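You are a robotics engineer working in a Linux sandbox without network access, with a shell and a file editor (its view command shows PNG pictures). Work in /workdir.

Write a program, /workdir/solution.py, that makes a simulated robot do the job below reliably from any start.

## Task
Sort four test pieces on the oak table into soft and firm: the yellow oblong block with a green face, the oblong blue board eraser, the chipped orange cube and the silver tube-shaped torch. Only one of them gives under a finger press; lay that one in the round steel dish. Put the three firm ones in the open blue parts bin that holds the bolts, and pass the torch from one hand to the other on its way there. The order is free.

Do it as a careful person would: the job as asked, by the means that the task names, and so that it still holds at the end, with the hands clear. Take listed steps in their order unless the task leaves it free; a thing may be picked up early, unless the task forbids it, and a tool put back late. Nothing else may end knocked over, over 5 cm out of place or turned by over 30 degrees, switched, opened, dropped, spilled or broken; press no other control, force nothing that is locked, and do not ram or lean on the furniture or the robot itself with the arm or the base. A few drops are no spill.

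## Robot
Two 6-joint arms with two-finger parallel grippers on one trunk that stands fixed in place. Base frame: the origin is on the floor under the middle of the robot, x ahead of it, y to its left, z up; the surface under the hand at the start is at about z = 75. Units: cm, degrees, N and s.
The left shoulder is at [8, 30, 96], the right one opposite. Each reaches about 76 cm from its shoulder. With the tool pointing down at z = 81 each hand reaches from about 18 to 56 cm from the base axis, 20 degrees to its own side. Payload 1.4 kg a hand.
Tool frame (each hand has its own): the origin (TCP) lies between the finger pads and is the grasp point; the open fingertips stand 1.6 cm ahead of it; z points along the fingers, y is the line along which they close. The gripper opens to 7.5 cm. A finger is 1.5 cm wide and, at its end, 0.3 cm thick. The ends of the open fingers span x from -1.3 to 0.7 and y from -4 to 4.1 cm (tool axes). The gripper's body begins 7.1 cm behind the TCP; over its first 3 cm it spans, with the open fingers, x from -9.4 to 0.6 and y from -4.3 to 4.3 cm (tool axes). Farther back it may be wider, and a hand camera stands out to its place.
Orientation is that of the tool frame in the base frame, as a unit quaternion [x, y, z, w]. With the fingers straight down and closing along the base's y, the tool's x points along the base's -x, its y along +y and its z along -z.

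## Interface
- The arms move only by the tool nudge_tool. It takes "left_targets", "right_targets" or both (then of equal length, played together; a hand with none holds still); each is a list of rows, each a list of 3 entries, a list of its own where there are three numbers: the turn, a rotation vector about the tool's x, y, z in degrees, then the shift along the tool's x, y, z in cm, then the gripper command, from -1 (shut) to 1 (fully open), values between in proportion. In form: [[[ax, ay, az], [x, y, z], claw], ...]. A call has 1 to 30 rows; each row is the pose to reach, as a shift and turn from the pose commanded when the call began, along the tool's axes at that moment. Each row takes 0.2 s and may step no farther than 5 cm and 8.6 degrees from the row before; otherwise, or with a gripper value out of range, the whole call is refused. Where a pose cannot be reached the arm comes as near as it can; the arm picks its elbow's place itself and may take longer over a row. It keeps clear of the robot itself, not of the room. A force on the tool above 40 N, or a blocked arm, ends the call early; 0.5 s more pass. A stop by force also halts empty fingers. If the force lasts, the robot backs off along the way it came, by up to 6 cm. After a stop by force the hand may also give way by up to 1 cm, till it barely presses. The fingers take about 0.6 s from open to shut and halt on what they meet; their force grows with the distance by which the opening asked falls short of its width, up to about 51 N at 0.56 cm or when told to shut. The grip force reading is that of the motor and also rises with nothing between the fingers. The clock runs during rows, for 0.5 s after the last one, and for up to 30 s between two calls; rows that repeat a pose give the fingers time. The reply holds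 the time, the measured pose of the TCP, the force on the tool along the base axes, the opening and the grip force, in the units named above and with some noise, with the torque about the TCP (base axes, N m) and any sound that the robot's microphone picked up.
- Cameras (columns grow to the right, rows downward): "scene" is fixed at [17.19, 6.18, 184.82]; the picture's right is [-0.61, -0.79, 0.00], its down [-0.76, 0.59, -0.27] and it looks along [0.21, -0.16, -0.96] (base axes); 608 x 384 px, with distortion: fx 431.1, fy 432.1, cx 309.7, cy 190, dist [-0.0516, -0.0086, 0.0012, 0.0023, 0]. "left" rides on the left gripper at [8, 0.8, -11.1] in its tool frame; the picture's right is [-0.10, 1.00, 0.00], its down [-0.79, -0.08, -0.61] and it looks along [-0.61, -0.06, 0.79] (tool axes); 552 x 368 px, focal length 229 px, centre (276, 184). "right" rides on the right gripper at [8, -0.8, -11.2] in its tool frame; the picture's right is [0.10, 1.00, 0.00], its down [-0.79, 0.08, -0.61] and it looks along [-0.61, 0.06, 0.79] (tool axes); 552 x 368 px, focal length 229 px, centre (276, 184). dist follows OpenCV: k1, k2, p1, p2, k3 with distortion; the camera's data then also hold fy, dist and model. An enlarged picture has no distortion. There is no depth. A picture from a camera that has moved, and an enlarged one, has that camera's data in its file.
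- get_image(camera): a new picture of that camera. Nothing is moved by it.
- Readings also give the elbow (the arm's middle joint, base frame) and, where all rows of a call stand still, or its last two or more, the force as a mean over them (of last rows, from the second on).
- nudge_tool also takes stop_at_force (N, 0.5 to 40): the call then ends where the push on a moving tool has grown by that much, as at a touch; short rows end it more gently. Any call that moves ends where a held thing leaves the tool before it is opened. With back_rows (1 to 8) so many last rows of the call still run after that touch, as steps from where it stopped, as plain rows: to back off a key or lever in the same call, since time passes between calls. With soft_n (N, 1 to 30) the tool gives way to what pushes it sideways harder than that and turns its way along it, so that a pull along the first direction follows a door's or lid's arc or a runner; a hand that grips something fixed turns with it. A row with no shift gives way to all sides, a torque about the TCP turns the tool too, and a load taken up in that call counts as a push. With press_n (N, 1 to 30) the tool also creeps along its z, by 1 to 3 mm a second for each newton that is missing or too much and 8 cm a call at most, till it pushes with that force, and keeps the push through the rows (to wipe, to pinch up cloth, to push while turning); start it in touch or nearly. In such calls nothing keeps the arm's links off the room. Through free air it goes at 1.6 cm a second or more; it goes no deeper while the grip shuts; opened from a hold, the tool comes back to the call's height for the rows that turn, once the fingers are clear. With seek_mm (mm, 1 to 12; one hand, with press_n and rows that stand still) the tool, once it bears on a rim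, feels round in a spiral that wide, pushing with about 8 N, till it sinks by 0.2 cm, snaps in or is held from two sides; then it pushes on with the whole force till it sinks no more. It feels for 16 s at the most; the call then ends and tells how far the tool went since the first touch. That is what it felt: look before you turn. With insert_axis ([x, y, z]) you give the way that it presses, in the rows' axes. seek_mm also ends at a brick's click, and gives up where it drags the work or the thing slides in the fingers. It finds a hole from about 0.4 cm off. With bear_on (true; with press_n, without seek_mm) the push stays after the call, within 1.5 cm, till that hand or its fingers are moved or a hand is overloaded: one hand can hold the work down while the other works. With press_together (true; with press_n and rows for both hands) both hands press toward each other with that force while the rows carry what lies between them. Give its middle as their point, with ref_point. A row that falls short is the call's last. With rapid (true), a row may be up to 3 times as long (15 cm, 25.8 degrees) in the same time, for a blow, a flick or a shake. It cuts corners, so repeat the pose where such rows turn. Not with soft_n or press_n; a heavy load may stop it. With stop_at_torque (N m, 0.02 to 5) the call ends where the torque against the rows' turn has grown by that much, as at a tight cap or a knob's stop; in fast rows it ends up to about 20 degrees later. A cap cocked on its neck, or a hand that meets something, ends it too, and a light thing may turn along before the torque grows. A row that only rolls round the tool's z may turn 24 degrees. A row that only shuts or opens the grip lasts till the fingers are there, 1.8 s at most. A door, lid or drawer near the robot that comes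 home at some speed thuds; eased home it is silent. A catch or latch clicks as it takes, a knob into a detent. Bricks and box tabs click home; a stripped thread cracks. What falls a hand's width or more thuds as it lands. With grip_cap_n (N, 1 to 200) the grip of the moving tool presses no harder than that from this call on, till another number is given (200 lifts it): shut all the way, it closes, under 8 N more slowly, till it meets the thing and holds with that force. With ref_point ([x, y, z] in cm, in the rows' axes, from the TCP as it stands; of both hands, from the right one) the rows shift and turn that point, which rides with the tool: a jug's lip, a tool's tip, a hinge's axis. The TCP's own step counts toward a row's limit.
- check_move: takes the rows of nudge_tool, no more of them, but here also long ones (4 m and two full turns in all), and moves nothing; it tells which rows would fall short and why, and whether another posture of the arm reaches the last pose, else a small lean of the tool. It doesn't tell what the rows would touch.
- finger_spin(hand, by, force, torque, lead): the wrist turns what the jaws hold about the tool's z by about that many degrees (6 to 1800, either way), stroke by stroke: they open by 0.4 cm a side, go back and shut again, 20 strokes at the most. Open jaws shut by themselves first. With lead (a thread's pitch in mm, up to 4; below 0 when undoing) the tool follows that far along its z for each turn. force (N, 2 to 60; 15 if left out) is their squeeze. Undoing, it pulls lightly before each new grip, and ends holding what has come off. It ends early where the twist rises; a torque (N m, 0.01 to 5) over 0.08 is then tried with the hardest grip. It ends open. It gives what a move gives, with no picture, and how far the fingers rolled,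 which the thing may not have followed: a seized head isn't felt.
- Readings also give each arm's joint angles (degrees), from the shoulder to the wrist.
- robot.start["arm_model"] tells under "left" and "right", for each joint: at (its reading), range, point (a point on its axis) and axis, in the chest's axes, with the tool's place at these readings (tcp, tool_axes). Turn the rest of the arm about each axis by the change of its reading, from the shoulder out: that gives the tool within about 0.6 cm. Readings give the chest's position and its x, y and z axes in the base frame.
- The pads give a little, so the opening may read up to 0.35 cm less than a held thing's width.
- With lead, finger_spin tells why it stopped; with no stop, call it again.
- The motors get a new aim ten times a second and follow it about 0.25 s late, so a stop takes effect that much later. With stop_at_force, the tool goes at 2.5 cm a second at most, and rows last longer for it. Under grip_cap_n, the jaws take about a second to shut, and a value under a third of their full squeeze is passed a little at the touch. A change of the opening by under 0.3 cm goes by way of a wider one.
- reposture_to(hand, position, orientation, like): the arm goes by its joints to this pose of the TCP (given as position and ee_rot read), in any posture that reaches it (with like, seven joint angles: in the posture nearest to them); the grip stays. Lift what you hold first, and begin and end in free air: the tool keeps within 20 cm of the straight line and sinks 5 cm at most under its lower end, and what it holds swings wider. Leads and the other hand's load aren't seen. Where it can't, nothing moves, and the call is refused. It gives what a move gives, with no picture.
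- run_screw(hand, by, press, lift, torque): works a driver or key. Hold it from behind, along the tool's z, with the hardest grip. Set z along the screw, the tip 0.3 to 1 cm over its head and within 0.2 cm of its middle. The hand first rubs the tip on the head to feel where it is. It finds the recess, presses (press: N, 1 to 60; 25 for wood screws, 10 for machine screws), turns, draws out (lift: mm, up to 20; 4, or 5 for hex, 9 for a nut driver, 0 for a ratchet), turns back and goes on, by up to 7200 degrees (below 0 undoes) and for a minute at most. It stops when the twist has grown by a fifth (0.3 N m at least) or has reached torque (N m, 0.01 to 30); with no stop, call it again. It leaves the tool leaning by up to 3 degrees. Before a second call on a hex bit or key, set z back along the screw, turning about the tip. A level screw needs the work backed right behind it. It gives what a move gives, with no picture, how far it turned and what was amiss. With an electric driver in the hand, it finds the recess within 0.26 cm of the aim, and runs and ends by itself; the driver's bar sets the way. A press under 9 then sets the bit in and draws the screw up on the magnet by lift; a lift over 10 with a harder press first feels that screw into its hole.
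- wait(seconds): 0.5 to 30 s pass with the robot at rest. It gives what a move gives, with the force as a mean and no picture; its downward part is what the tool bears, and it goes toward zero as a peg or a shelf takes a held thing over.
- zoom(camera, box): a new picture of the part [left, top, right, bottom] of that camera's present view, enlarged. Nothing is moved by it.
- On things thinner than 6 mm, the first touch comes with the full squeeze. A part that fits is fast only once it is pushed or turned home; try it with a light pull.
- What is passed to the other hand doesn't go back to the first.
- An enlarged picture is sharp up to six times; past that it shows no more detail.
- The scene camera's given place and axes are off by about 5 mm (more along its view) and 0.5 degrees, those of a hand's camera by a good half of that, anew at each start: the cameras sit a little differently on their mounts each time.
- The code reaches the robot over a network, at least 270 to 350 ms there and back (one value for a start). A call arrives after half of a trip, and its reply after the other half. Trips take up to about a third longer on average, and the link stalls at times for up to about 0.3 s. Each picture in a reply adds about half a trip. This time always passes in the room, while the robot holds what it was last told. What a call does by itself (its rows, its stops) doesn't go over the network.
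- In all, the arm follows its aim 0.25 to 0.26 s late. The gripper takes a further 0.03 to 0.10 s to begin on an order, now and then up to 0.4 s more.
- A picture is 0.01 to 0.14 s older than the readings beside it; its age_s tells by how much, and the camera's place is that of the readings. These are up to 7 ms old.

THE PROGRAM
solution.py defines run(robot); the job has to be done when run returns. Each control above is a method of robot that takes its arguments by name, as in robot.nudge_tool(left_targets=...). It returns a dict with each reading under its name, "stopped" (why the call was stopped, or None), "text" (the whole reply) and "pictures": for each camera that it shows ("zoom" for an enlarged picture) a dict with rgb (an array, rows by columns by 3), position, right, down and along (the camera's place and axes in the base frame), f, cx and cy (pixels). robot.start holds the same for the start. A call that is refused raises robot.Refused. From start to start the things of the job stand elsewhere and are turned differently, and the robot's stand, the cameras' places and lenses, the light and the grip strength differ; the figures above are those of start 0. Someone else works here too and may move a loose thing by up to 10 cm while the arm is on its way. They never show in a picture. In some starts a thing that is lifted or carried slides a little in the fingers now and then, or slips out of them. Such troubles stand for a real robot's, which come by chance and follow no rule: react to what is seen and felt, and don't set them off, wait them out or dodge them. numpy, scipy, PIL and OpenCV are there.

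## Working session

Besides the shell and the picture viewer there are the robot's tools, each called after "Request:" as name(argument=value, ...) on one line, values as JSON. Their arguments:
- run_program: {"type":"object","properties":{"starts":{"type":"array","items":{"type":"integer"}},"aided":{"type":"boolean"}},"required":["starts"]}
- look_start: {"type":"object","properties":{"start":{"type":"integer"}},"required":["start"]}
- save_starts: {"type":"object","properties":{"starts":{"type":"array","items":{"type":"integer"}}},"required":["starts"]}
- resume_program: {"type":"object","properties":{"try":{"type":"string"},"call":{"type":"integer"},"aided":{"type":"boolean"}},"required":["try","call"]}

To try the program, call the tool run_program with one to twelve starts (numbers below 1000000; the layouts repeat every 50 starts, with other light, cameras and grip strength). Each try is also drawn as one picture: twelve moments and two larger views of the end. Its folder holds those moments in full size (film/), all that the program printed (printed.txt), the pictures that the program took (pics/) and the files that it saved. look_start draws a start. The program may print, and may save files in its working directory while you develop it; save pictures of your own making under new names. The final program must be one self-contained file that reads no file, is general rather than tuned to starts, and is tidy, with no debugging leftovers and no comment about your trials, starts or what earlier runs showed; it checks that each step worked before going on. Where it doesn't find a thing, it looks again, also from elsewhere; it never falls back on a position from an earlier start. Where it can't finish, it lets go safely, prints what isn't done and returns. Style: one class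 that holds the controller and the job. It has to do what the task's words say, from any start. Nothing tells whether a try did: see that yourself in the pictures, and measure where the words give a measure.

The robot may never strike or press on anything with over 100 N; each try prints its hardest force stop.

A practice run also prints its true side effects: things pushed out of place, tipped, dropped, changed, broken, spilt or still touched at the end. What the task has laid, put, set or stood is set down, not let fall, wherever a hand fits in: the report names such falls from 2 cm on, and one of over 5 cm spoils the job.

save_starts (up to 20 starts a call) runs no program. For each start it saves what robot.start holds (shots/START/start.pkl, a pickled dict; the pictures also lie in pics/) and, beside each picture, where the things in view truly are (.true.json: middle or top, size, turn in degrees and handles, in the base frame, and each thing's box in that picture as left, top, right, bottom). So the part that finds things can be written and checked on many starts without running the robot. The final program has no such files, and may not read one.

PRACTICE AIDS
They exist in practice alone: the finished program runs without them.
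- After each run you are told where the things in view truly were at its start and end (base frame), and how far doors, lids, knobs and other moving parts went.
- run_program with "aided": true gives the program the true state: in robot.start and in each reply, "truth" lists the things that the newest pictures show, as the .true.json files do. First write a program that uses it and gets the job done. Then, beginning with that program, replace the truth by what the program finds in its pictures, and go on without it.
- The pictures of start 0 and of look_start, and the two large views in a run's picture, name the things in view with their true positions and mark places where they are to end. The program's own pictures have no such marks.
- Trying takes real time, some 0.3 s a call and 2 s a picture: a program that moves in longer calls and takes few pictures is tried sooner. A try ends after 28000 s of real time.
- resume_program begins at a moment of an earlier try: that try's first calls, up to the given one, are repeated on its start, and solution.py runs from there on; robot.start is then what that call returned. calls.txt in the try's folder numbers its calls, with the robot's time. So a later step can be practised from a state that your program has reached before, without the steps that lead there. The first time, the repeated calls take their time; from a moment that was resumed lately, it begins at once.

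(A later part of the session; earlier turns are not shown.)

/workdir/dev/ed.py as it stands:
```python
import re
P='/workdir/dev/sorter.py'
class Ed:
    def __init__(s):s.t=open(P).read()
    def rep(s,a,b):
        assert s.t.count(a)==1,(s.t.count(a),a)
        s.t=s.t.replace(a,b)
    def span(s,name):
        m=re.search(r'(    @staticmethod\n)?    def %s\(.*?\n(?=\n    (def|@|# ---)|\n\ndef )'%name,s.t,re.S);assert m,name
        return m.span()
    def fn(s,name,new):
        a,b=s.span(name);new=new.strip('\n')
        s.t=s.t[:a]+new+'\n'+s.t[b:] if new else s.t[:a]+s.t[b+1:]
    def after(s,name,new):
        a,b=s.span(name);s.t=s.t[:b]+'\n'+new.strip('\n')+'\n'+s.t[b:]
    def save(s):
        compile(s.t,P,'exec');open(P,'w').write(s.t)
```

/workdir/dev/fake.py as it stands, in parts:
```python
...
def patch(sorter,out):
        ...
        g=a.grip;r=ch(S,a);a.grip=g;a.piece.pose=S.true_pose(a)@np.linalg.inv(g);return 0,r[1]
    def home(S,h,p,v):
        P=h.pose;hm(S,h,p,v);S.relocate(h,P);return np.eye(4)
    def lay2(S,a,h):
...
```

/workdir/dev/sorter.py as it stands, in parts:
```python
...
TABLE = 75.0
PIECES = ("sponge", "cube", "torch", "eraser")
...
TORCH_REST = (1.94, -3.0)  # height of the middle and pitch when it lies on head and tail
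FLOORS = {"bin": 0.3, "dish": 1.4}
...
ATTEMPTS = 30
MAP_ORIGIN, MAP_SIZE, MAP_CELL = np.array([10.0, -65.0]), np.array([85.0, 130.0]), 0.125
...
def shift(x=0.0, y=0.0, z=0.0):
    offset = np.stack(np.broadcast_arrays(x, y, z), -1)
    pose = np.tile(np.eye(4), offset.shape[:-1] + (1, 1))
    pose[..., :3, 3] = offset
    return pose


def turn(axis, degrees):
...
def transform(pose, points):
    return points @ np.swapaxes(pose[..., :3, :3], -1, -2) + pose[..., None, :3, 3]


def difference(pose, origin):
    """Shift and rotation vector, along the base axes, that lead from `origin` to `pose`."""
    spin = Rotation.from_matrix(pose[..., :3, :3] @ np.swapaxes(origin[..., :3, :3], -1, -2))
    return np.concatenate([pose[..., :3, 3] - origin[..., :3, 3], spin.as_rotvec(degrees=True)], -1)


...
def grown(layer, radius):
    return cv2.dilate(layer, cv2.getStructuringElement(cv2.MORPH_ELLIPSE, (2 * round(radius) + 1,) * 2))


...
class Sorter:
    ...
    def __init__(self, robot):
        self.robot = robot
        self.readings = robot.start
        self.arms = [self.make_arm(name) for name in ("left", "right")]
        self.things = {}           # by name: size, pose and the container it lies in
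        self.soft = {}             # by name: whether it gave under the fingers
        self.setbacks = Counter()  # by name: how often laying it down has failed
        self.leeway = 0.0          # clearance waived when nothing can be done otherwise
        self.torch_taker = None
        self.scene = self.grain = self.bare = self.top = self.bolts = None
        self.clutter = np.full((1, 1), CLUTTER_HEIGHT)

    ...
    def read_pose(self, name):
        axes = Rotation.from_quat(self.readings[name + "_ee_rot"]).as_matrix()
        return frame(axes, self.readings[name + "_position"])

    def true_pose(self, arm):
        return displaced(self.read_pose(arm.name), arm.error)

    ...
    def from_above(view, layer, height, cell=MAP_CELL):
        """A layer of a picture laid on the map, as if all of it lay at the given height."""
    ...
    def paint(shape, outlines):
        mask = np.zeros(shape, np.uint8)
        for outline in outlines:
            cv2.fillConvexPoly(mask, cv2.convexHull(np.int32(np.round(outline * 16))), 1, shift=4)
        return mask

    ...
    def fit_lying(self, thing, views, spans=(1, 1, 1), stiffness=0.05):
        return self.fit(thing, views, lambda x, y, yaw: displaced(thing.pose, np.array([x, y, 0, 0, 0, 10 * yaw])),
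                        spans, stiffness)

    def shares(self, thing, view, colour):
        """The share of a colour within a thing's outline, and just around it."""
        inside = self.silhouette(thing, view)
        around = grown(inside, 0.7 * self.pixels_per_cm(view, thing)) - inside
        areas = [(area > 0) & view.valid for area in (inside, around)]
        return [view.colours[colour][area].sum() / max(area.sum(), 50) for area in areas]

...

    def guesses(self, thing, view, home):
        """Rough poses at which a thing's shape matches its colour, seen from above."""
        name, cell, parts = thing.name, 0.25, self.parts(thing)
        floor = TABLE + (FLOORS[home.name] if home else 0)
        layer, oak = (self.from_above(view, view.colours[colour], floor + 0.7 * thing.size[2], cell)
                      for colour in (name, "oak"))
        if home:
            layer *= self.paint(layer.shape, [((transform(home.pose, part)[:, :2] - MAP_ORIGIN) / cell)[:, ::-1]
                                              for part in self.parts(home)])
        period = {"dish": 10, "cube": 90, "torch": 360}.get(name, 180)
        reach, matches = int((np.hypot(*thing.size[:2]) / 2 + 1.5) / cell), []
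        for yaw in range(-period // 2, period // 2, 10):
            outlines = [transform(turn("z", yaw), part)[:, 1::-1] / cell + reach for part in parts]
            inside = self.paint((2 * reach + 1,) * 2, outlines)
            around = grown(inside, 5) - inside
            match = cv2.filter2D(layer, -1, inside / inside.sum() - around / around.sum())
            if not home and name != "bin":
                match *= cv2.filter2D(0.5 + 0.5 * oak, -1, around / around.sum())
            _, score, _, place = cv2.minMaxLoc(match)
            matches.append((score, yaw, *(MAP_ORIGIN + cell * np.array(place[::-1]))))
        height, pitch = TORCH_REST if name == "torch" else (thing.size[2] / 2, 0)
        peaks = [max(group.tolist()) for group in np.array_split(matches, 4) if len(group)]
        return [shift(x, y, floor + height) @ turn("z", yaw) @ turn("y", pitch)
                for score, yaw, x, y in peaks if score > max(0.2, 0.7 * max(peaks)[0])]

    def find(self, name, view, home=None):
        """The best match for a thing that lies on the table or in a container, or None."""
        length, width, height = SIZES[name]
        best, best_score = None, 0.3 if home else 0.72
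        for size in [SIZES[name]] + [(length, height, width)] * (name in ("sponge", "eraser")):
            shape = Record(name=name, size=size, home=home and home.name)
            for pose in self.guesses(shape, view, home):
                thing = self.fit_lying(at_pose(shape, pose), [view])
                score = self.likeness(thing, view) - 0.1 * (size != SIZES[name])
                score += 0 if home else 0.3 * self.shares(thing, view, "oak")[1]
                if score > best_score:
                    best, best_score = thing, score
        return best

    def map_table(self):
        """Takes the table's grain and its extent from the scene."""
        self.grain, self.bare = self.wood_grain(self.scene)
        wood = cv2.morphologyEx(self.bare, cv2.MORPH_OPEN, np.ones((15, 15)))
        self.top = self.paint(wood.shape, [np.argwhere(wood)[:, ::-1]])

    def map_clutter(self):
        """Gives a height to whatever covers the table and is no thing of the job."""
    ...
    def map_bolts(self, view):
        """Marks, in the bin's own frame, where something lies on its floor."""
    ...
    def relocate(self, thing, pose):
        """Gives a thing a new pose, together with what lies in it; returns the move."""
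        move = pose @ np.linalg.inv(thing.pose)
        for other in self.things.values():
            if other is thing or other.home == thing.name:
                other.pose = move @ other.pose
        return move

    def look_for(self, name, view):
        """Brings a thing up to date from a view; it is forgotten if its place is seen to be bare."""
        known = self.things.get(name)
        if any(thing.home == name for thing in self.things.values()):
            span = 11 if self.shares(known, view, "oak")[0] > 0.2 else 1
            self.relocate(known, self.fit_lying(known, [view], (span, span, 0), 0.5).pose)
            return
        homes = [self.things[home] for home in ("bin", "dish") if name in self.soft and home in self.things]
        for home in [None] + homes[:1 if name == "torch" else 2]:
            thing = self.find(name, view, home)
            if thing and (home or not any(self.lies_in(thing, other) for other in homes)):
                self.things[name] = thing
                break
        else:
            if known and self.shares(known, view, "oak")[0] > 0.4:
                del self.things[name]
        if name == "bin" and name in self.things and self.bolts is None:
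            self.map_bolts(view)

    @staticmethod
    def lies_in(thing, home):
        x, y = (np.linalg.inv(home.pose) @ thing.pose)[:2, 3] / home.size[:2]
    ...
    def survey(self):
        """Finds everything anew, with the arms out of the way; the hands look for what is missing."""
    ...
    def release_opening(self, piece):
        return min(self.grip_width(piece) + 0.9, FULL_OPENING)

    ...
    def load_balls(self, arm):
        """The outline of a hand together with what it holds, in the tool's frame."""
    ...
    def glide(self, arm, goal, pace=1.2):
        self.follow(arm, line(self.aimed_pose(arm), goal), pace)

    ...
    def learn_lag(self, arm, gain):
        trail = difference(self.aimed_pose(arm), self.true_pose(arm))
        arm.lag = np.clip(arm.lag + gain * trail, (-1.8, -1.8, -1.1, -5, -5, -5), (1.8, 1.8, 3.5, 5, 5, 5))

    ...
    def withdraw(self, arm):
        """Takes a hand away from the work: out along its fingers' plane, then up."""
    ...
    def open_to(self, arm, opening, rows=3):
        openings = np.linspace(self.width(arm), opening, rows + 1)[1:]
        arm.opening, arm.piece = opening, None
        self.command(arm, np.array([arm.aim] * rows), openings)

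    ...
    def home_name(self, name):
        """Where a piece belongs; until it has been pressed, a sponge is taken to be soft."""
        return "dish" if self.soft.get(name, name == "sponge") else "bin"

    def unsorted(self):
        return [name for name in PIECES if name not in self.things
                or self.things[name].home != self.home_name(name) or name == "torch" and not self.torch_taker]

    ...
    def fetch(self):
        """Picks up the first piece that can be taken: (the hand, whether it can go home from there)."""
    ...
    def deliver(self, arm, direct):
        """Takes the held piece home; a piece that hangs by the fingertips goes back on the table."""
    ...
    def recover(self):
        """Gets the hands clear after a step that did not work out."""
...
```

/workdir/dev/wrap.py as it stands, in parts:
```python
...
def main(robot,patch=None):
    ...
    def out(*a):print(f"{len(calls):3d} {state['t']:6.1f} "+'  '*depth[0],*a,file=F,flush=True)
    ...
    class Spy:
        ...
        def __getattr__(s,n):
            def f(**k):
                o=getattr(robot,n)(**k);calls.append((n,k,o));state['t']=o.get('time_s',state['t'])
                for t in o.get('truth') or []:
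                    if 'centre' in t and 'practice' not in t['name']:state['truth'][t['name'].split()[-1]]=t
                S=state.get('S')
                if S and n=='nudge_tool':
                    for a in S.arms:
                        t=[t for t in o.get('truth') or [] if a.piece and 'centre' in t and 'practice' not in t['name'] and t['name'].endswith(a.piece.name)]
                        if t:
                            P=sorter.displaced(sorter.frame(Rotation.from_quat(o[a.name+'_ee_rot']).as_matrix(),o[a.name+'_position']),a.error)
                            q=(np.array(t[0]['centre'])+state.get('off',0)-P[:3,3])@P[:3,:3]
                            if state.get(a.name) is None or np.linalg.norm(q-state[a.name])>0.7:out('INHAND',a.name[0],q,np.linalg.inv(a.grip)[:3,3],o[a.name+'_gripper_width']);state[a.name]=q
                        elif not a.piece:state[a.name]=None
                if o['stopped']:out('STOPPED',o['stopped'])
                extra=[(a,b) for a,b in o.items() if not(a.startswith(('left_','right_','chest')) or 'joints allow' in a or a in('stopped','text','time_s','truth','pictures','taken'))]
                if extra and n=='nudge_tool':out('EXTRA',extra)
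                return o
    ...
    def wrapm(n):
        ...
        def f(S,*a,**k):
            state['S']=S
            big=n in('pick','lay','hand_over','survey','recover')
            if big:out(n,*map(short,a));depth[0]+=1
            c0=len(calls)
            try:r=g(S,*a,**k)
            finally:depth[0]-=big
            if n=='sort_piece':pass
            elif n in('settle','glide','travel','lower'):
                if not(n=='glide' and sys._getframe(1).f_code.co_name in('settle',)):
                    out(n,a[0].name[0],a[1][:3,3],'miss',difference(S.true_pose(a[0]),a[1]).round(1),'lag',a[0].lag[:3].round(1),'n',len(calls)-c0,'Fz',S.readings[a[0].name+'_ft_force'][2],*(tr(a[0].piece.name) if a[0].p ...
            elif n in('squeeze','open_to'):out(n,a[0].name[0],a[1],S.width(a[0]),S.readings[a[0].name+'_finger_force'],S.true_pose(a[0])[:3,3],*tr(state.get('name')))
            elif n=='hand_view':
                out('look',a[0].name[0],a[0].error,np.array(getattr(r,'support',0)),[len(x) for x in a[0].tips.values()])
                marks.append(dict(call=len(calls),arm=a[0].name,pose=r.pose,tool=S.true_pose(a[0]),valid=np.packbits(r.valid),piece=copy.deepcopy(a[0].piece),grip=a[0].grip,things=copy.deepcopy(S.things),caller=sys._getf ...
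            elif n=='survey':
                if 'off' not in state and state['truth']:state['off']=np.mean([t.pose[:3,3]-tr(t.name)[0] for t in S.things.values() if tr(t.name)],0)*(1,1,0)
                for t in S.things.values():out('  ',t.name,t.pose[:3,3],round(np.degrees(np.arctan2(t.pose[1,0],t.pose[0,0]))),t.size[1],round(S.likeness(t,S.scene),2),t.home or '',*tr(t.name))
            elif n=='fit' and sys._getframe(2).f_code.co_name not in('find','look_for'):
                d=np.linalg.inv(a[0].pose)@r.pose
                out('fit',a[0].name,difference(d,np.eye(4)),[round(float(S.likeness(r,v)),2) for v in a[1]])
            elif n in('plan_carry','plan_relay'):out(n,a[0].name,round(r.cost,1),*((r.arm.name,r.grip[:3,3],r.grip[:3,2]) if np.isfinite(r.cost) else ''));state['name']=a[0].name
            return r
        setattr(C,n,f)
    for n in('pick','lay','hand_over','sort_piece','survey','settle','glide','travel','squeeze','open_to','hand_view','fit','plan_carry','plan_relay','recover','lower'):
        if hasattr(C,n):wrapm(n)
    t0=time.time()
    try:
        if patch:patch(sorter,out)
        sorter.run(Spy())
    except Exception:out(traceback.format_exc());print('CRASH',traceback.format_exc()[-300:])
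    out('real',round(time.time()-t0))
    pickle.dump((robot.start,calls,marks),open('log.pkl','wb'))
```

View /workdir/view/a.png

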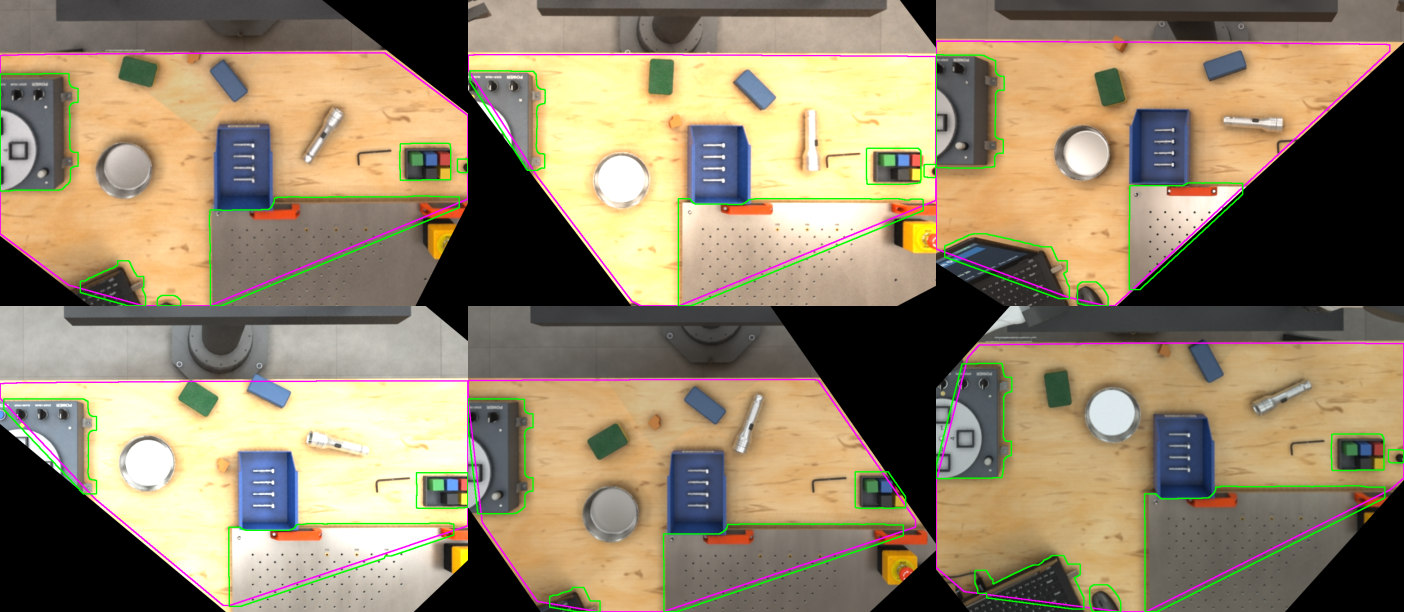

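```bash
cd /workdir; python - <<'E'
import sys;sys.path.insert(0,'dev')
from ed import *
e=Ed()
e.fn('guesses','''
    def guesses(self, thing, view, home):
        """Rough poses at which a thing's shape matches its colour, seen from above."""
        name, cell, parts = thing.name, 0.25, self.parts(thing)
        floor = TABLE + (FLOORS[home.name] if home else 0)
        layer, oak = (self.from_above(view, view.colours[colour], floor + 0.7 * thing.size[2], cell)
                      for colour in (name, "oak"))
        if home:
            layer *= self.paint(layer.shape, [((transform(home.pose, part)[:, :2] - MAP_ORIGIN) / cell)[:, ::-1]
                                              for part in self.parts(home)])
        period = {"dish": 10, "cube": 90, "torch": 360}.get(name, 180)
        yaws = np.arange(-period / 2, period / 2, 10)
        if home and name == "torch" and name in self.things and self.things[name].home:
            yaws = heading(self.things[name].pose) + np.arange(-40, 41, 5)  # the bin hides which end is which
        reach, matches = int((np.hypot(*thing.size[:2]) / 2 + 1.5) / cell), []
        table_edge = int(self.top.any(1).argmax() * MAP_CELL / cell)
        for yaw in yaws:
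            outlines = [transform(turn("z", yaw), part)[:, 1::-1] / cell + reach for part in parts]
            inside = self.paint((2 * reach + 1,) * 2, outlines)
            around = grown(inside, 5) - inside
            match = cv2.filter2D(layer, -1, inside / inside.sum() - around / around.sum())
            if not home and name != "bin":
                match *= cv2.filter2D(0.5 + 0.5 * oak, -1, around / around.sum())
            match[:table_edge] = 0
            _, score, _, place = cv2.minMaxLoc(match)
            matches.append((score, yaw, *(MAP_ORIGIN + cell * np.array(place[::-1]))))
        height, pitch = TORCH_REST if name == "torch" else (thing.size[2] / 2, 0)
        peaks = [max(group.tolist()) for group in np.array_split(matches, 4) if len(group)]
        return [shift(x, y, floor + height) @ turn("z", yaw) @ turn("y", pitch)
                for score, yaw, x, y in peaks if score > max(0.2, 0.7 * max(peaks)[0])]
''')
e.rep('''def difference(pose, origin):''','''def heading(pose):
    return np.degrees(np.arctan2(pose[1, 0], pose[0, 0]))


def difference(pose, origin):''')
e.rep('''                if score > best_score:
                    best, best_score = thing, score
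''','''                if score > best_score and self.top[:int((thing.pose[0, 3] - MAP_ORIGIN[0]) / MAP_CELL)].any():
                    best, best_score = thing, score
''')
e.fn('look_for','''
    def look_for(self, name, view):
        """Brings a thing up to date from a view; it is forgotten if its place is seen to be bare."""
        known = self.things.get(name)
        if any(thing.home == name for thing in self.things.values()):
            span = 11 if self.shares(known, view, "oak")[0] > 0.2 else 1
            self.relocate(known, self.fit_lying(known, [view], (span, span, 0), 0.5).pose)
            return
        homes = [self.things[home] for home in ("bin", "dish") if name in self.soft and home in self.things]
        places = [None] + [home for home in homes if (name, home.name) != ("torch", "dish")]
        for home in sorted(places, key=lambda home: home is not self.things.get(known and known.home)):
            thing = self.find(name, view, home)
            if thing and (home or not any(self.overhang(other, thing.pose[None, :3, 3]) < 0 for other in homes)):
                self.things[name] = thing
                break
        else:
            if known and (known.home or self.shares(known, view, "oak")[0] > 0.4):
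                del self.things[name]
        if name == "bin" and name in self.things and self.bolts is None:
            self.map_bolts(view)
''')
e.fn('lies_in','''
    @staticmethod
    def overhang(home, points):
        """How far the outermost of some points lies beyond a container's walls, seen from above."""
        local, half = transform(np.linalg.inv(home.pose), points)[:, :2], np.array(home.size[:2]) / 2
        return (np.hypot(*local.T) - half[0] if home.name == "dish" else np.abs(local) - half).max()
''')
e.fn('unsorted','''
    def is_sorted(self, name):
        """Whether a piece was last seen in its home, and not across the rim."""
        piece = self.things.get(name)
        if not piece or piece.home != self.home_name(name) or name == "torch" and not self.torch_taker:
            return False
        ends = transform(piece.pose, np.outer((-0.5, 0.5), (piece.size[0], 0, 0)))
        return self.overhang(self.things[piece.home], ends) < (0.3 if piece.home == "bin" else -0.3)

    def unsorted(self):
        return [name for name in PIECES if not self.is_sorted(name)]
''')
e.fn('run','''
    def let_go(self):
        """Puts whatever is still held straight down."""
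        for arm in self.arms:
            if arm.piece:
                pose = self.true_pose(arm)
                lowest = transform(pose, self.load_balls(arm)[:, :3])[:, 2].min()
                self.lower(arm, shift(z=TABLE - lowest) @ pose, np.arange(lowest - TABLE, -4, -0.8))
                self.open_to(arm, self.release_opening(arm.piece), 5)
                self.withdraw(arm)

    def run(self):
        failures = 0
        for attempt in range(ATTEMPTS):
            try:
                if failures:
                    self.recover()
                if failures > 6 or attempt >= ATTEMPTS - 2:
                    self.let_go()
                arm, direct = next((arm for arm in self.arms if arm.piece), None), failures < 3
                if arm is None:
                    self.survey()
                    failures = 0
                    arm, direct = self.fetch() if attempt < ATTEMPTS - 8 else (None, False)
                if arm is None:
                    break
                self.deliver(arm, direct)
                failures = 0
            except (RuntimeError, self.robot.Refused) as trouble:
                print(f"Trying again: {trouble}.")
                failures += 1
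        left = self.unsorted()
        print("Not sorted: " + ", ".join(left) + "." if left else "All four pieces are sorted.")
''')
e.fn('lower','''
    def lower(self, arm, goal, heights=(3.0, 1.6, 0.6, -0.3, -1.1, -1.9, -2.7, -3.5, -4.3)):
        """Goes down toward a goal, and past it, until something bears the hand."""
        for height in heights:
            before = self.read_pose(arm.name)[2, 3]
            self.glide(arm, shift(z=height) @ goal, 0.8 if height > 1 else 0.4)
            now = self.read_pose(arm.name)[2, 3]
            if now - arm.aim[2, 3] > 1.2 and before - now < 0.3:
                break
            self.learn_lag(arm, 0.6 * np.array([1, 1, height > 1, 1, 1, 1]))
''')
e.rep('''                if score > best_score and self.top[:int((thing.pose[0, 3] - MAP_ORIGIN[0]) / MAP_CELL)].any():''','''                if score > best_score and thing.pose[0, 3] > self.edge:''')
e.rep('''        table_edge = int(self.top.any(1).argmax() * MAP_CELL / cell)
''','')
e.rep("match[:table_edge] = 0","match[:int((self.edge - MAP_ORIGIN[0]) / cell)] = 0")
e.rep('''        self.top = self.paint(wood.shape, [np.argwhere(wood)[:, ::-1]])
''','''        self.top = self.paint(wood.shape, [np.argwhere(wood)[:, ::-1]])
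        self.edge = MAP_ORIGIN[0] + MAP_CELL * wood.any(1).argmax() - 0.3
''')
e.rep("self.top = self.bolts = None","self.top = self.edge = self.bolts = None")
e.save()
t=open('dev/wrap.py').read()
t=t.replace("if extra and n=='nudge_tool':","if extra and n=='nudge_tool' and not o['stopped']:")
t=t.replace("    out('real',","""    S=state.get('S');T=state['truth']
    out('real',""")
open('dev/wrap.py','w').write(t)
t=open('dev/fake.py').read()
t=t.replace("""def home(S,h,p,v):
        P=h.pose;hm(S,h,p,v);""","""def home(S,a,h,v):
        P=h.pose;hm(S,a,h,v);a.error*=0;""")
open('dev/fake.py','w').write(t)
E
timeout 560 python dev/fake.py 53; tail -3 /tmp/f/log.txt
```

```text
All four pieces are sorted.
184  246.7     sponge [ 59.63 -22.12  78.  ] 8 6.6 0.0 dish
184  246.7  PRINT All four pieces are sorted.
184  246.7  real 50
```

Request:
run_program(starts=[3,7,8,9,10,12,13,14], aided=true)

```text
start 3: the program ran to its end; ended at 390 s after 215 calls; force stops 2, the hardest at 40 N; side effects: none; picture: runs/012_start3/film.png
truly, at the start (base frame, cm): sponge middle [32.0, -11.6, 76.6]; parts dish top [59.7, -22.2, 76.4], turned -63.0 degrees; torch middle [49.0, 29.4, 77.2], turned -1.0 degrees; blue parts bin top [55.0, 3.0, 75.2], turned -90.0 degrees; board eraser middle [35.3, 14.0, 76.5], turned -135.0 degrees; chipped orange cube middle [43.9, -7.8, 76.5], turned -165.0 degrees; turntable power switch middle [35.2, -50.0, 82.3], turned to 0.0 degrees (shut 0.0, open 60.0); steel parts dish middle [59.7, -22.2, 77.1], turned -63.0 degrees; turntable mode switch middle [35.2, -55.5, 82.3], turned to 0.0 degrees (shut 0.0, open 60.0); turntable speed switch middle [35.2, -61.0, 82.3], turned to 0.0 degrees (shut 0.0, open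 60.0); turntable disc middle [49.5, -61.0, 82.2], turned to 0.0 degrees (shut 0.0, open 360.0); bolt middle [50.4, 3.0, 76.2], turned -90.0 degrees; turntable reset button middle [35.2, -66.5, 81.7], slid to -0.0 (shut 0.0, open 0.3); blue parts bin middle [55.0, 3.0, 79.5], turned -90.0 degrees; bolt middle [53.6, 3.0, 76.2], turned -90.0 degrees; bolt middle [56.8, 3.0, 76.2], turned -90.0 degrees
truly, at the end (base frame, cm): sponge middle [60.3, -22.1, 78.0]; parts dish top [59.7, -22.2, 76.4], turned -63.0 degrees; torch middle [54.7, 7.5, 77.0], turned -1.0 degrees; blue parts bin top [55.2, 3.2, 75.2], turned -91.0 degrees; board eraser middle [55.2, 2.3, 78.2], turned -179.0 degrees; chipped orange cube middle [47.6, 3.0, 76.8], turned 93.0 degrees; turntable power switch middle [35.2, -50.0, 82.3], turned to 0.0 degrees (shut 0.0, open 60.0); turntable mode switch middle [35.2, -55.5, 82.3], turned to 0.0 degrees (shut 0.0, open 60.0); turntable speed switch middle [35.2, -61.0, 82.3], turned to 0.0 degrees (shut 0.0, open 60.0); turntable reset button middle [35.2, -66.5, 81.7], slid to -0.0 (shut 0.0, open 0.3); turntable start button middle [35.2, -72.0, 81.7], slid to -0.0 (shut 0.0, open 0.3); turntable disc middle [49.5, -61.0, 82.2], turned to 0.0 degrees (shut 0.0, open 360.0); blue practice cube middle [54.3, 53.5, 76.8], turned -90.0 degrees; green practice cube middle [54.3, 49.7, 76.8], turned -88.0 degrees; red practice cube middle [54.3, 57.3, 76.8], turned -92.0 degrees
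truly, parts that move: turntable power switch turns from 0 (shut) to 60 (open) degrees: 0 at the start, 0 to 0 on the way, 0 at the end; turntable mode switch turns from 0 (shut) to 60 (open) degrees: 0 at the start, 0 to 0 on the way, 0 at the end; turntable speed switch turns from 0 (shut) to 60 (open) degrees: 0 at the start, 0 to 0 on the way, 0 at the end; turntable disc turns from 0 (shut) to 360 (open) degrees: 0 at the start, 0 to 0 on the way, 0 at the end; turntable reset button slides from 0 (shut) to 3 (open) mm: -0 at the start, -0 to -0 on the way, -0 at the end; laptop lid turns from 0 (shut) to 113 (open) degrees: 113.1 at the start, 113.1 to 113.1 on the way, 113.1 at the end; turntable start button slides from 0 (shut) to 3 (open) mm: -0 at the start, -0 to -0 on the way, -0 at the end
Trying again: the right hand was stopped: stopped in row 1 (right hand): the force on the tool passed its limit at 40 N (the readings are from after the stop); the commanded pose is now the measured one.
Trying again: the right hand was stopped: right hand out of reach, approached as far as the arm can.
All four pieces are sorted.

start 7: the program ran to its end; ended at 451 s after 236 calls; force stops 0; side effects: none; picture: runs/012_start7/film.png
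truly, at the start (base frame, cm): sponge middle [38.3, -19.5, 76.6]; parts dish top [61.0, -33.8, 76.4], turned -158.0 degrees; torch middle [43.8, 22.3, 77.2], turned -100.0 degrees; blue parts bin top [55.0, -2.0, 75.2], turned -90.0 degrees; board eraser middle [28.2, 0.5, 76.5], turned -83.0 degrees; chipped orange cube middle [35.4, -4.3, 76.5], turned 178.0 degrees; hex key middle [54.5, 34.0, 75.2], turned -86.0 degrees; bolt middle [50.4, -2.0, 76.2], turned -90.0 degrees; green practice cube middle [54.3, 44.7, 76.8], turned -88.0 degrees; bolt middle [53.6, -2.0, 76.2], turned -90.0 degrees; blue parts bin middle [55.0, -2.0, 79.5], turned -90.0 degrees; blue practice cube middle [54.3, 48.5, 76.8], turned -90.0 degrees; bolt middle [56.8, -2.0, 76.2], turned -90.0 degrees; red practice cube middle [54.3, 52.3, 76.8], turned -92.0 degrees; cube tray middle [56.2, 48.5, 75.8], turned -90.0 degrees; black practice cube middle [58.1, 48.5, 76.8], turned -89.0 degrees
truly, at the end (base frame, cm): sponge middle [61.3, -33.8, 78.0]; parts dish top [61.0, -33.8, 76.4], turned -158.0 degrees; torch middle [55.3, 2.9, 76.8], turned -3.0 degrees; blue parts bin top [55.1, -1.7, 75.2], turned -90.0 degrees; board eraser middle [55.7, -2.4, 78.2], turned -10.0 degrees; chipped orange cube middle [48.2, -3.3, 76.8], turned -179.0 degrees; turntable power switch middle [35.2, -55.0, 82.3], turned to 0.0 degrees (shut 0.0, open 60.0); turntable mode switch middle [35.2, -60.5, 82.3], turned to 0.0 degrees (shut 0.0, open 60.0); turntable speed switch middle [35.2, -66.0, 82.3], turned to 0.0 degrees (shut 0.0, open 60.0); turntable reset button middle [35.2, -71.5, 81.7], slid to -0.0 (shut 0.0, open 0.3); turntable start button middle [35.2, -77.0, 81.7], slid to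 -0.0 (shut 0.0, open 0.3); turntable disc middle [49.5, -66.0, 82.2], turned to 0.0 degrees (shut 0.0, open 360.0); red practice cube middle [54.3, 52.3, 76.8], turned -92.0 degrees; blue practice cube middle [54.3, 48.5, 76.8], turned -90.0 degrees; green practice cube middle [54.3, 44.7, 76.8], turned -88.0 degrees
truly, parts that move: turntable power switch turns from 0 (shut) to 60 (open) degrees: 0 at the start, 0 to 0 on the way, 0 at the end; turntable mode switch turns from 0 (shut) to 60 (open) degrees: 0 at the start, 0 to 0 on the way, 0 at the end; turntable speed switch turns from 0 (shut) to 60 (open) degrees: 0 at the start, 0 to 0 on the way, 0 at the end; turntable reset button slides from 0 (shut) to 3 (open) mm: -0 at the start, -0 to -0 on the way, -0 at the end; turntable start button slides from 0 (shut) to 3 (open) mm: -0 at the start, -0 to -0 on the way, -0 at the end; turntable disc turns from 0 (shut) to 360 (open) degrees: 0 at the start, 0 to 0 on the way, 0 at the end; laptop lid turns from 0 (shut) to 113 (open) degrees: 113.1 at the start, 113.1 to 113.1 on the way, 113.1 at the end
All four pieces are sorted.

start 8: the program ran to its end; ended at 357 s after 194 calls; force stops 0; side effects: none; picture: runs/012_start8/film.png
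truly, at the start (base frame, cm): sponge middle [32.7, -5.8, 76.6]; parts dish top [52.9, -16.3, 76.4], turned -81.0 degrees; torch middle [47.1, 25.4, 77.2], turned 98.0 degrees; blue parts bin top [50.0, 8.0, 75.2], turned -90.0 degrees; board eraser middle [23.9, 15.9, 76.5], turned 85.0 degrees; chipped orange cube middle [41.3, -9.9, 76.5], turned -92.0 degrees; bolt middle [45.4, 8.0, 76.2], turned -90.0 degrees; bolt middle [48.6, 8.0, 76.2], turned -90.0 degrees; blue parts bin middle [50.0, 8.0, 79.5], turned -90.0 degrees; bolt middle [51.8, 8.0, 76.2], turned -90.0 degrees; steel parts dish middle [52.9, -16.3, 77.1], turned -81.0 degrees; turntable power switch middle [30.2, -45.0, 82.3], turned to 0.0 degrees (shut 0.0, open 60.0); bolt middle [55.0, 8.0, 76.2], turned -90.0 degrees; turntable mode switch middle [30.2, -50.5, 82.3], turned to 0.0 degrees (shut 0.0, open 60.0)
truly, at the end (base frame, cm): sponge middle [53.2, -16.5, 78.0]; parts dish top [52.9, -16.3, 76.4], turned -81.0 degrees; torch middle [50.1, 12.3, 77.0], turned -6.0 degrees; blue parts bin top [50.1, 7.8, 75.2], turned -89.0 degrees; board eraser middle [51.8, 6.7, 78.1], turned -180.0 degrees; chipped orange cube middle [42.2, 7.9, 76.8], turned -91.0 degrees; turntable mode switch middle [30.2, -50.5, 82.3], turned to 0.0 degrees (shut 0.0, open 60.0); turntable speed switch middle [30.2, -56.0, 82.3], turned to 0.0 degrees (shut 0.0, open 60.0); turntable power switch middle [30.2, -45.0, 82.3], turned to 0.0 degrees (shut 0.0, open 60.0); turntable reset button middle [30.2, -61.5, 81.7], slid to -0.0 (shut 0.0, open 0.3); turntable start button middle [30.2, -67.0, 81.7], slid to -0.0 (shut 0.0, open 0.3); turntable disc middle [44.5, -56.0, 82.2], turned to 0.0 degrees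 (shut 0.0, open 360.0); hex key middle [49.5, 44.0, 75.2], turned -86.0 degrees
truly, parts that move: turntable power switch turns from 0 (shut) to 60 (open) degrees: 0 at the start, 0 to 0 on the way, 0 at the end; turntable mode switch turns from 0 (shut) to 60 (open) degrees: 0 at the start, 0 to 0 on the way, 0 at the end; turntable speed switch turns from 0 (shut) to 60 (open) degrees: 0 at the start, 0 to 0 on the way, 0 at the end; turntable reset button slides from 0 (shut) to 3 (open) mm: -0 at the start, -0 to -0 on the way, -0 at the end; turntable disc turns from 0 (shut) to 360 (open) degrees: 0 at the start, 0 to 0 on the way, 0 at the end; laptop enter key slides from 0 (shut) to 1 (open) mm: -0 at the start, -0 to -0 on the way, -0 at the end; turntable start button slides from 0 (shut) to 3 (open) mm: -0 at the start, -0 to -0 on the way, -0 at the end
All four pieces are sorted.

start 9: the program ran to its end; ended at 402 s after 207 calls; force stops 0; side effects: none; picture: runs/012_start9/film.png
truly, at the start (base frame, cm): sponge middle [41.1, -29.2, 76.6]; parts dish top [56.3, -17.4, 76.4], turned 70.0 degrees; torch middle [38.9, 23.9, 77.2], turned 81.0 degrees; blue parts bin top [55.0, 3.0, 75.2], turned -90.0 degrees; board eraser middle [30.9, 1.5, 76.5], turned -107.0 degrees; chipped orange cube middle [41.0, -8.1, 76.5], turned 8.0 degrees; hex key middle [54.5, 39.0, 75.2], turned -86.0 degrees; turntable power switch middle [35.2, -50.0, 82.3], turned to 0.0 degrees (shut 0.0, open 60.0); turntable mode switch middle [35.2, -55.5, 82.3], turned to 0.0 degrees (shut 0.0, open 60.0); turntable speed switch middle [35.2, -61.0, 82.3], turned to 0.0 degrees (shut 0.0, open 60.0); green practice cube middle [54.3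, 49.7, 76.8], turned -88.0 degrees; turntable reset button middle [35.2, -66.5, 81.7], slid to -0.0 (shut 0.0, open 0.3); blue practice cube middle [54.3, 53.5, 76.8], turned -90.0 degrees; bolt middle [50.4, 3.0, 76.2], turned -90.0 degrees; cube tray middle [56.2, 53.5, 75.8], turned -90.0 degrees; black practice cube middle [58.1, 53.5, 76.8], turned -89.0 degrees
truly, at the end (base frame, cm): sponge middle [56.4, -17.2, 78.0]; parts dish top [56.3, -17.4, 76.4], turned 70.0 degrees; torch middle [55.8, 7.7, 76.9], turned -180.0 degrees; blue parts bin top [55.1, 3.5, 75.2], turned -91.0 degrees; board eraser middle [56.9, 2.8, 78.1], turned 0.0 degrees; chipped orange cube middle [48.4, 1.9, 76.8], turned 0.0 degrees; turntable mode switch middle [35.2, -55.5, 82.3], turned to 0.0 degrees (shut 0.0, open 60.0); turntable power switch middle [35.2, -50.0, 82.3], turned to 0.0 degrees (shut 0.0, open 60.0); turntable speed switch middle [35.2, -61.0, 82.3], turned to 0.0 degrees (shut 0.0, open 60.0); turntable reset button middle [35.2, -66.5, 81.7], slid to -0.0 (shut 0.0, open 0.3); turntable disc middle [49.5, -61.0, 82.2], turned to 0.0 degrees (shut 0.0, open 360.0); blue practice cube middle [54.3, 53.5, 76.8], turned -90.0 degrees; green practice cube middle [54.3, 49.7, 76.8], turned -88.0 degrees; red practice cube middle [54.3, 57.3, 76.8], turned -92.0 degrees; cube tray middle [56.2, 53.5, 75.8], turned -90.0 degrees; hex key middle [54.5, 39.0, 75.2], turned -86.0 degrees
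truly, parts that move: turntable power switch turns from 0 (shut) to 60 (open) degrees: 0 at the start, 0 to 0 on the way, 0 at the end; turntable mode switch turns from 0 (shut) to 60 (open) degrees: 0 at the start, 0 to 0 on the way, 0 at the end; turntable speed switch turns from 0 (shut) to 60 (open) degrees: 0 at the start, 0 to 0 on the way, 0 at the end; turntable reset button slides from 0 (shut) to 3 (open) mm: -0 at the start, -0 to -0 on the way, -0 at the end; turntable start button slides from 0 (shut) to 3 (open) mm: -0 at the start, -0 to -0 on the way, -0 at the end; turntable disc turns from 0 (shut) to 360 (open) degrees: 0 at the start, 0 to 0 on the way, 0 at the end; laptop enter key slides from 0 (shut) to 1 (open) mm: -0 at the start, -0 to -0 on the way, -0 at the end; mouse wheel turns from 0 (shut) to 360 (open) degrees: -0 at the start, -0 to -0 on the way, -0 at the end
Trying again: the torch is not where it was.
All four pieces are sorted.

start 10: the program ran to its end; ended at 388 s after 202 calls; force stops 0; side effects: none; picture: runs/012_start10/film.png
truly, at the start (base frame, cm): sponge middle [39.8, -22.4, 76.6]; parts dish top [60.5, -17.1, 76.4], turned 36.0 degrees; torch middle [42.8, 32.8, 77.2], turned 136.0 degrees; blue parts bin top [55.0, 8.0, 75.2], turned -90.0 degrees; board eraser middle [32.9, 17.6, 76.5], turned -101.0 degrees; chipped orange cube middle [26.8, -3.5, 76.5], turned 90.0 degrees; turntable power switch middle [35.2, -45.0, 82.3], turned to 0.0 degrees (shut 0.0, open 60.0); steel parts dish middle [60.5, -17.1, 77.1], turned 36.0 degrees; turntable disc middle [49.5, -56.0, 82.2], turned to 0.0 degrees (shut 0.0, open 360.0); bolt middle [50.4, 8.0, 76.2], turned -90.0 degrees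; bolt middle [53.6, 8.0, 76.2], turned -90.0 degrees; blue parts bin middle [55.0, 8.0, 79.5], turned -90.0 degrees; turntable start button middle [35.2, -67.0, 81.7], slid to -0.0 (shut 0.0, open 0.3); bolt middle [56.8, 8.0, 76.2], turned -90.0 degrees; bolt middle [60.0, 8.0, 76.2], turned -90.0 degrees; hex key middle [54.5, 44.0, 75.2], turned -86.0 degrees
truly, at the end (base frame, cm): sponge middle [60.8, -17.0, 78.0]; parts dish top [60.5, -17.1, 76.4], turned 36.0 degrees; torch middle [55.9, 11.9, 76.9], turned -177.0 degrees; blue parts bin top [54.9, 7.7, 75.2], turned -89.0 degrees; board eraser middle [55.9, 6.5, 77.9], turned 2.0 degrees; chipped orange cube middle [48.0, 6.7, 76.8], turned 94.0 degrees; turntable speed switch middle [35.2, -56.0, 82.3], turned to 0.0 degrees (shut 0.0, open 60.0); turntable mode switch middle [35.2, -50.5, 82.3], turned to 0.0 degrees (shut 0.0, open 60.0); turntable reset button middle [35.2, -61.5, 81.7], slid to -0.0 (shut 0.0, open 0.3); turntable power switch middle [35.2, -45.0, 82.3], turned to 0.0 degrees (shut 0.0, open 60.0); turntable start button middle [35.2, -67.0, 81.7], slid to -0.0 (shut 0.0, open 0.3); turntable disc middle [49.5, -56.0, 82.2], turned to 0.0 degrees (shut 0.0, open 360.0); hex key middle [54.5, 44.0, 75.2], turned -86.0 degrees
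truly, parts that move: turntable power switch turns from 0 (shut) to 60 (open) degrees: 0 at the start, 0 to 0 on the way, 0 at the end; turntable disc turns from 0 (shut) to 360 (open) degrees: 0 at the start, 0 to 0 on the way, 0 at the end; turntable start button slides from 0 (shut) to 3 (open) mm: -0 at the start, -0 to -0 on the way, -0 at the end; turntable speed switch turns from 0 (shut) to 60 (open) degrees: 0 at the start, 0 to 0 on the way, 0 at the end; turntable mode switch turns from 0 (shut) to 60 (open) degrees: 0 at the start, 0 to 0 on the way, 0 at the end; turntable reset button slides from 0 (shut) to 3 (open) mm: -0 at the start, -0 to -0 on the way, -0 at the end; laptop enter key slides from 0 (shut) to 1 (open) mm: -0 at the start, -0 to -0 on the way, -0 at the end; laptop lid turns from 0 (shut) to 113 (open) degrees: 113.1 at the start, 113.1 to 113.1 on the way, 113.1 at the end
Trying again: the cube is not where it was.
All four pieces are sorted.

start 12: the program ran to its end; ended at 400 s after 217 calls; force stops 0; side effects: none; picture: runs/012_start12/film.png
truly, at the start (base frame, cm): sponge middle [41.4, -14.9, 76.6]; parts dish top [58.3, -16.5, 76.4], turned -74.0 degrees; torch middle [46.5, 29.1, 77.2], turned -42.0 degrees; blue parts bin top [60.0, 3.0, 75.2], turned -90.0 degrees; board eraser middle [36.6, 4.3, 76.5], turned -71.0 degrees; chipped orange cube middle [33.1, -5.7, 76.5], turned 177.0 degrees; turntable power switch middle [40.2, -50.0, 82.3], turned to 0.0 degrees (shut 0.0, open 60.0); turntable mode switch middle [40.2, -55.5, 82.3], turned to 0.0 degrees (shut 0.0, open 60.0); turntable speed switch middle [40.2, -61.0, 82.3], turned to 0.0 degrees (shut 0.0, open 60.0); turntable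 reset button middle [40.2, -66.5, 81.7], slid to -0.0 (shut 0.0, open 0.3); turntable start button middle [40.2, -72.0, 81.7], slid to -0.0 (shut 0.0, open 0.3); turntable disc middle [54.5, -61.0, 82.2], turned to 0.0 degrees (shut 0.0, open 360.0); bolt middle [55.4, 3.0, 76.2], turned -90.0 degrees; bolt middle [58.6, 3.0, 76.2], turned -90.0 degrees; blue parts bin middle [60.0, 3.0, 79.5], turned -90.0 degrees; bolt middle [61.8, 3.0, 76.2], turned -90.0 degrees
truly, at the end (base frame, cm): sponge middle [58.4, -16.3, 78.0]; parts dish top [58.3, -16.5, 76.4], turned -74.0 degrees; torch middle [59.8, 8.2, 76.9], turned -4.0 degrees; blue parts bin top [60.1, 3.4, 75.2], turned -90.0 degrees; board eraser middle [61.6, 2.4, 78.2], turned -1.0 degrees; chipped orange cube middle [53.7, 2.5, 76.8], turned -90.0 degrees; turntable power switch middle [40.2, -50.0, 82.3], turned to 0.0 degrees (shut 0.0, open 60.0); turntable mode switch middle [40.2, -55.5, 82.3], turned to 0.0 degrees (shut 0.0, open 60.0); turntable speed switch middle [40.2, -61.0, 82.3], turned to 0.0 degrees (shut 0.0, open 60.0); turntable reset button middle [40.2, -66.5, 81.7], slid to -0.0 (shut 0.0, open 0.3); turntable start button middle [40.2, -72.0, 81.7], slid to -0.0 (shut 0.0, open 0.3); turntable disc middle [54.5, -61.0, 82.2], turned to 0.0 degrees (shut 0.0, open 360.0)
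truly, parts that move: turntable power switch turns from 0 (shut) to 60 (open) degrees: 0 at the start, 0 to 0 on the way, 0 at the end; turntable mode switch turns from 0 (shut) to 60 (open) degrees: 0 at the start, 0 to 0 on the way, 0 at the end; turntable speed switch turns from 0 (shut) to 60 (open) degrees: 0 at the start, 0 to 0 on the way, 0 at the end; turntable reset button slides from 0 (shut) to 3 (open) mm: -0 at the start, -0 to -0 on the way, -0 at the end; turntable start button slides from 0 (shut) to 3 (open) mm: -0 at the start, -0 to -0 on the way, -0 at the end; turntable disc turns from 0 (shut) to 360 (open) degrees: 0 at the start, 0 to 0 on the way, 0 at the end; laptop enter key slides from 0 (shut) to 1 (open) mm: -0 at the start, -0 to -0 on the way, -0 at the end; top pedestal drawer slides from 0 (shut) to 455 (open) mm: 0 at the start, 0 to 0 on the way, 0 at the end
All four pieces are sorted.

start 13: the program ran to its end; ended at 396 s after 207 calls; force stops 0; side effects: none; picture: runs/012_start13/film.png
truly, at the start (base frame, cm): sponge middle [33.6, -23.6, 76.6]; parts dish top [53.0, -18.2, 76.4], turned -69.0 degrees; torch middle [50.9, 28.3, 77.2], turned 42.0 degrees; blue parts bin top [55.0, 8.0, 75.2], turned -90.0 degrees; board eraser middle [31.1, 7.7, 76.5], turned -172.0 degrees; chipped orange cube middle [29.9, -4.0, 76.5], turned -91.0 degrees; hex key middle [54.5, 44.0, 75.2], turned -86.0 degrees; steel parts dish middle [53.0, -18.2, 77.1], turned -69.0 degrees; bolt middle [50.4, 8.0, 76.2], turned -90.0 degrees; turntable power switch middle [35.2, -45.0, 82.3], turned to 0.0 degrees (shut 0.0, open 60.0); bolt middle [53.6, 8.0, 76.2], turned -90.0 degrees; blue parts bin middle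 [55.0, 8.0, 79.5], turned -90.0 degrees; green practice cube middle [54.3, 54.7, 76.8], turned -88.0 degrees; bolt middle [56.8, 8.0, 76.2], turned -90.0 degrees
truly, at the end (base frame, cm): sponge middle [53.1, -18.0, 78.0]; parts dish top [53.0, -18.2, 76.4], turned -69.0 degrees; torch middle [55.4, 12.3, 76.8], turned -2.0 degrees; blue parts bin top [55.0, 8.0, 75.2], turned -90.0 degrees; board eraser middle [56.1, 7.1, 78.1], turned -178.0 degrees; chipped orange cube middle [47.7, 7.1, 76.8], turned 1.0 degrees; turntable speed switch middle [35.2, -56.0, 82.3], turned to 0.0 degrees (shut 0.0, open 60.0); turntable mode switch middle [35.2, -50.5, 82.3], turned to 0.0 degrees (shut 0.0, open 60.0); turntable reset button middle [35.2, -61.5, 81.7], slid to -0.0 (shut 0.0, open 0.3); turntable power switch middle [35.2, -45.0, 82.3], turned to 0.0 degrees (shut 0.0, open 60.0); turntable start button middle [35.2, -67.0, 81.7], slid to -0.0 (shut 0.0, open 0.3); turntable disc middle [49.5, -56.0, 82.2], turned to 0.0 degrees (shut 0.0, open 360.0); hex key middle [54.5, 44.0, 75.2], turned -86.0 degrees
truly, parts that move: turntable power switch turns from 0 (shut) to 60 (open) degrees: 0 at the start, 0 to 0 on the way, 0 at the end; turntable speed switch turns from 0 (shut) to 60 (open) degrees: 0 at the start, 0 to 0 on the way, 0 at the end; turntable mode switch turns from 0 (shut) to 60 (open) degrees: 0 at the start, 0 to 0 on the way, 0 at the end; turntable reset button slides from 0 (shut) to 3 (open) mm: -0 at the start, -0 to -0 on the way, -0 at the end; turntable start button slides from 0 (shut) to 3 (open) mm: -0 at the start, -0 to -0 on the way, -0 at the end; turntable disc turns from 0 (shut) to 360 (open) degrees: 0 at the start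, 0 to 0 on the way, 0 at the end; laptop power key slides from 0 (shut) to 1 (open) mm: -0 at the start, -0 to -0 on the way, -0 at the end
Trying again: the eraser is not where it was.
All four pieces are sorted.

start 14: the program ran to its end; ended at 456 s after 221 calls; force stops 0; side effects: none; picture: runs/012_start14/film.png
truly, at the start (base frame, cm): sponge middle [34.6, -12.0, 76.6]; parts dish top [54.7, -18.5, 76.4], turned 173.0 degrees; torch middle [43.9, 24.6, 77.2], turned -27.0 degrees; blue parts bin top [55.0, 8.0, 75.2], turned -90.0 degrees; board eraser middle [29.3, 12.1, 76.5], turned -90.0 degrees; chipped orange cube middle [33.4, 2.4, 76.5], turned 143.0 degrees; bolt middle [50.4, 8.0, 76.2], turned -90.0 degrees; bolt middle [53.6, 8.0, 76.2], turned -90.0 degrees; steel parts dish middle [54.7, -18.5, 77.1], turned 173.0 degrees; blue parts bin middle [55.0, 8.0, 79.5], turned -90.0 degrees; turntable power switch middle [35.2, -45.0, 82.3], turned to 0.0 degrees (shut 0.0, open 60.0); bolt middle [56.8, 8.0, 76.2], turned -90.0 degrees
truly, at the end (base frame, cm): sponge middle [55.1, -18.2, 78.0]; parts dish top [54.7, -18.5, 76.4], turned 173.0 degrees; torch middle [55.2, 12.8, 76.8], turned -2.0 degrees; blue parts bin top [55.2, 8.1, 75.2], turned -89.0 degrees; board eraser middle [55.8, 7.8, 78.2], turned -1.0 degrees; chipped orange cube middle [48.5, 7.5, 76.8], turned 85.0 degrees; turntable mode switch middle [35.2, -50.5, 82.3], turned to 0.0 degrees (shut 0.0, open 60.0); turntable speed switch middle [35.2, -56.0, 82.3], turned to 0.0 degrees (shut 0.0, open 60.0); turntable power switch middle [35.2, -45.0, 82.3], turned to 0.0 degrees (shut 0.0, open 60.0); turntable reset button middle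 [35.2, -61.5, 81.7], slid to -0.0 (shut 0.0, open 0.3); turntable disc middle [49.5, -56.0, 82.2], turned to 0.0 degrees (shut 0.0, open 360.0)
truly, parts that move: turntable power switch turns from 0 (shut) to 60 (open) degrees: 0 at the start, 0 to 0 on the way, 0 at the end; turntable speed switch turns from 0 (shut) to 60 (open) degrees: 0 at the start, 0 to 0 on the way, 0 at the end; turntable mode switch turns from 0 (shut) to 60 (open) degrees: 0 at the start, 0 to 0 on the way, 0 at the end; turntable reset button slides from 0 (shut) to 3 (open) mm: -0 at the start, -0 to -0 on the way, -0 at the end; turntable disc turns from 0 (shut) to 360 (open) degrees: 0 at the start, 0 to 0 on the way, 0 at the end; laptop power key slides from 0 (shut) to 1 (open) mm: -0 at the start, -0 to -0 on the way, -0 at the end; yellow box stop release knob turns from 0 (shut) to 40 (open) degrees: -0 at the start, -0 to -0 on the way, -0 at the end; yellow box stop button slides from 0 (shut) to 5 (open) mm: -0 at the start, -0 to -0 on the way, -0 at the end
All four pieces are sorted.
```

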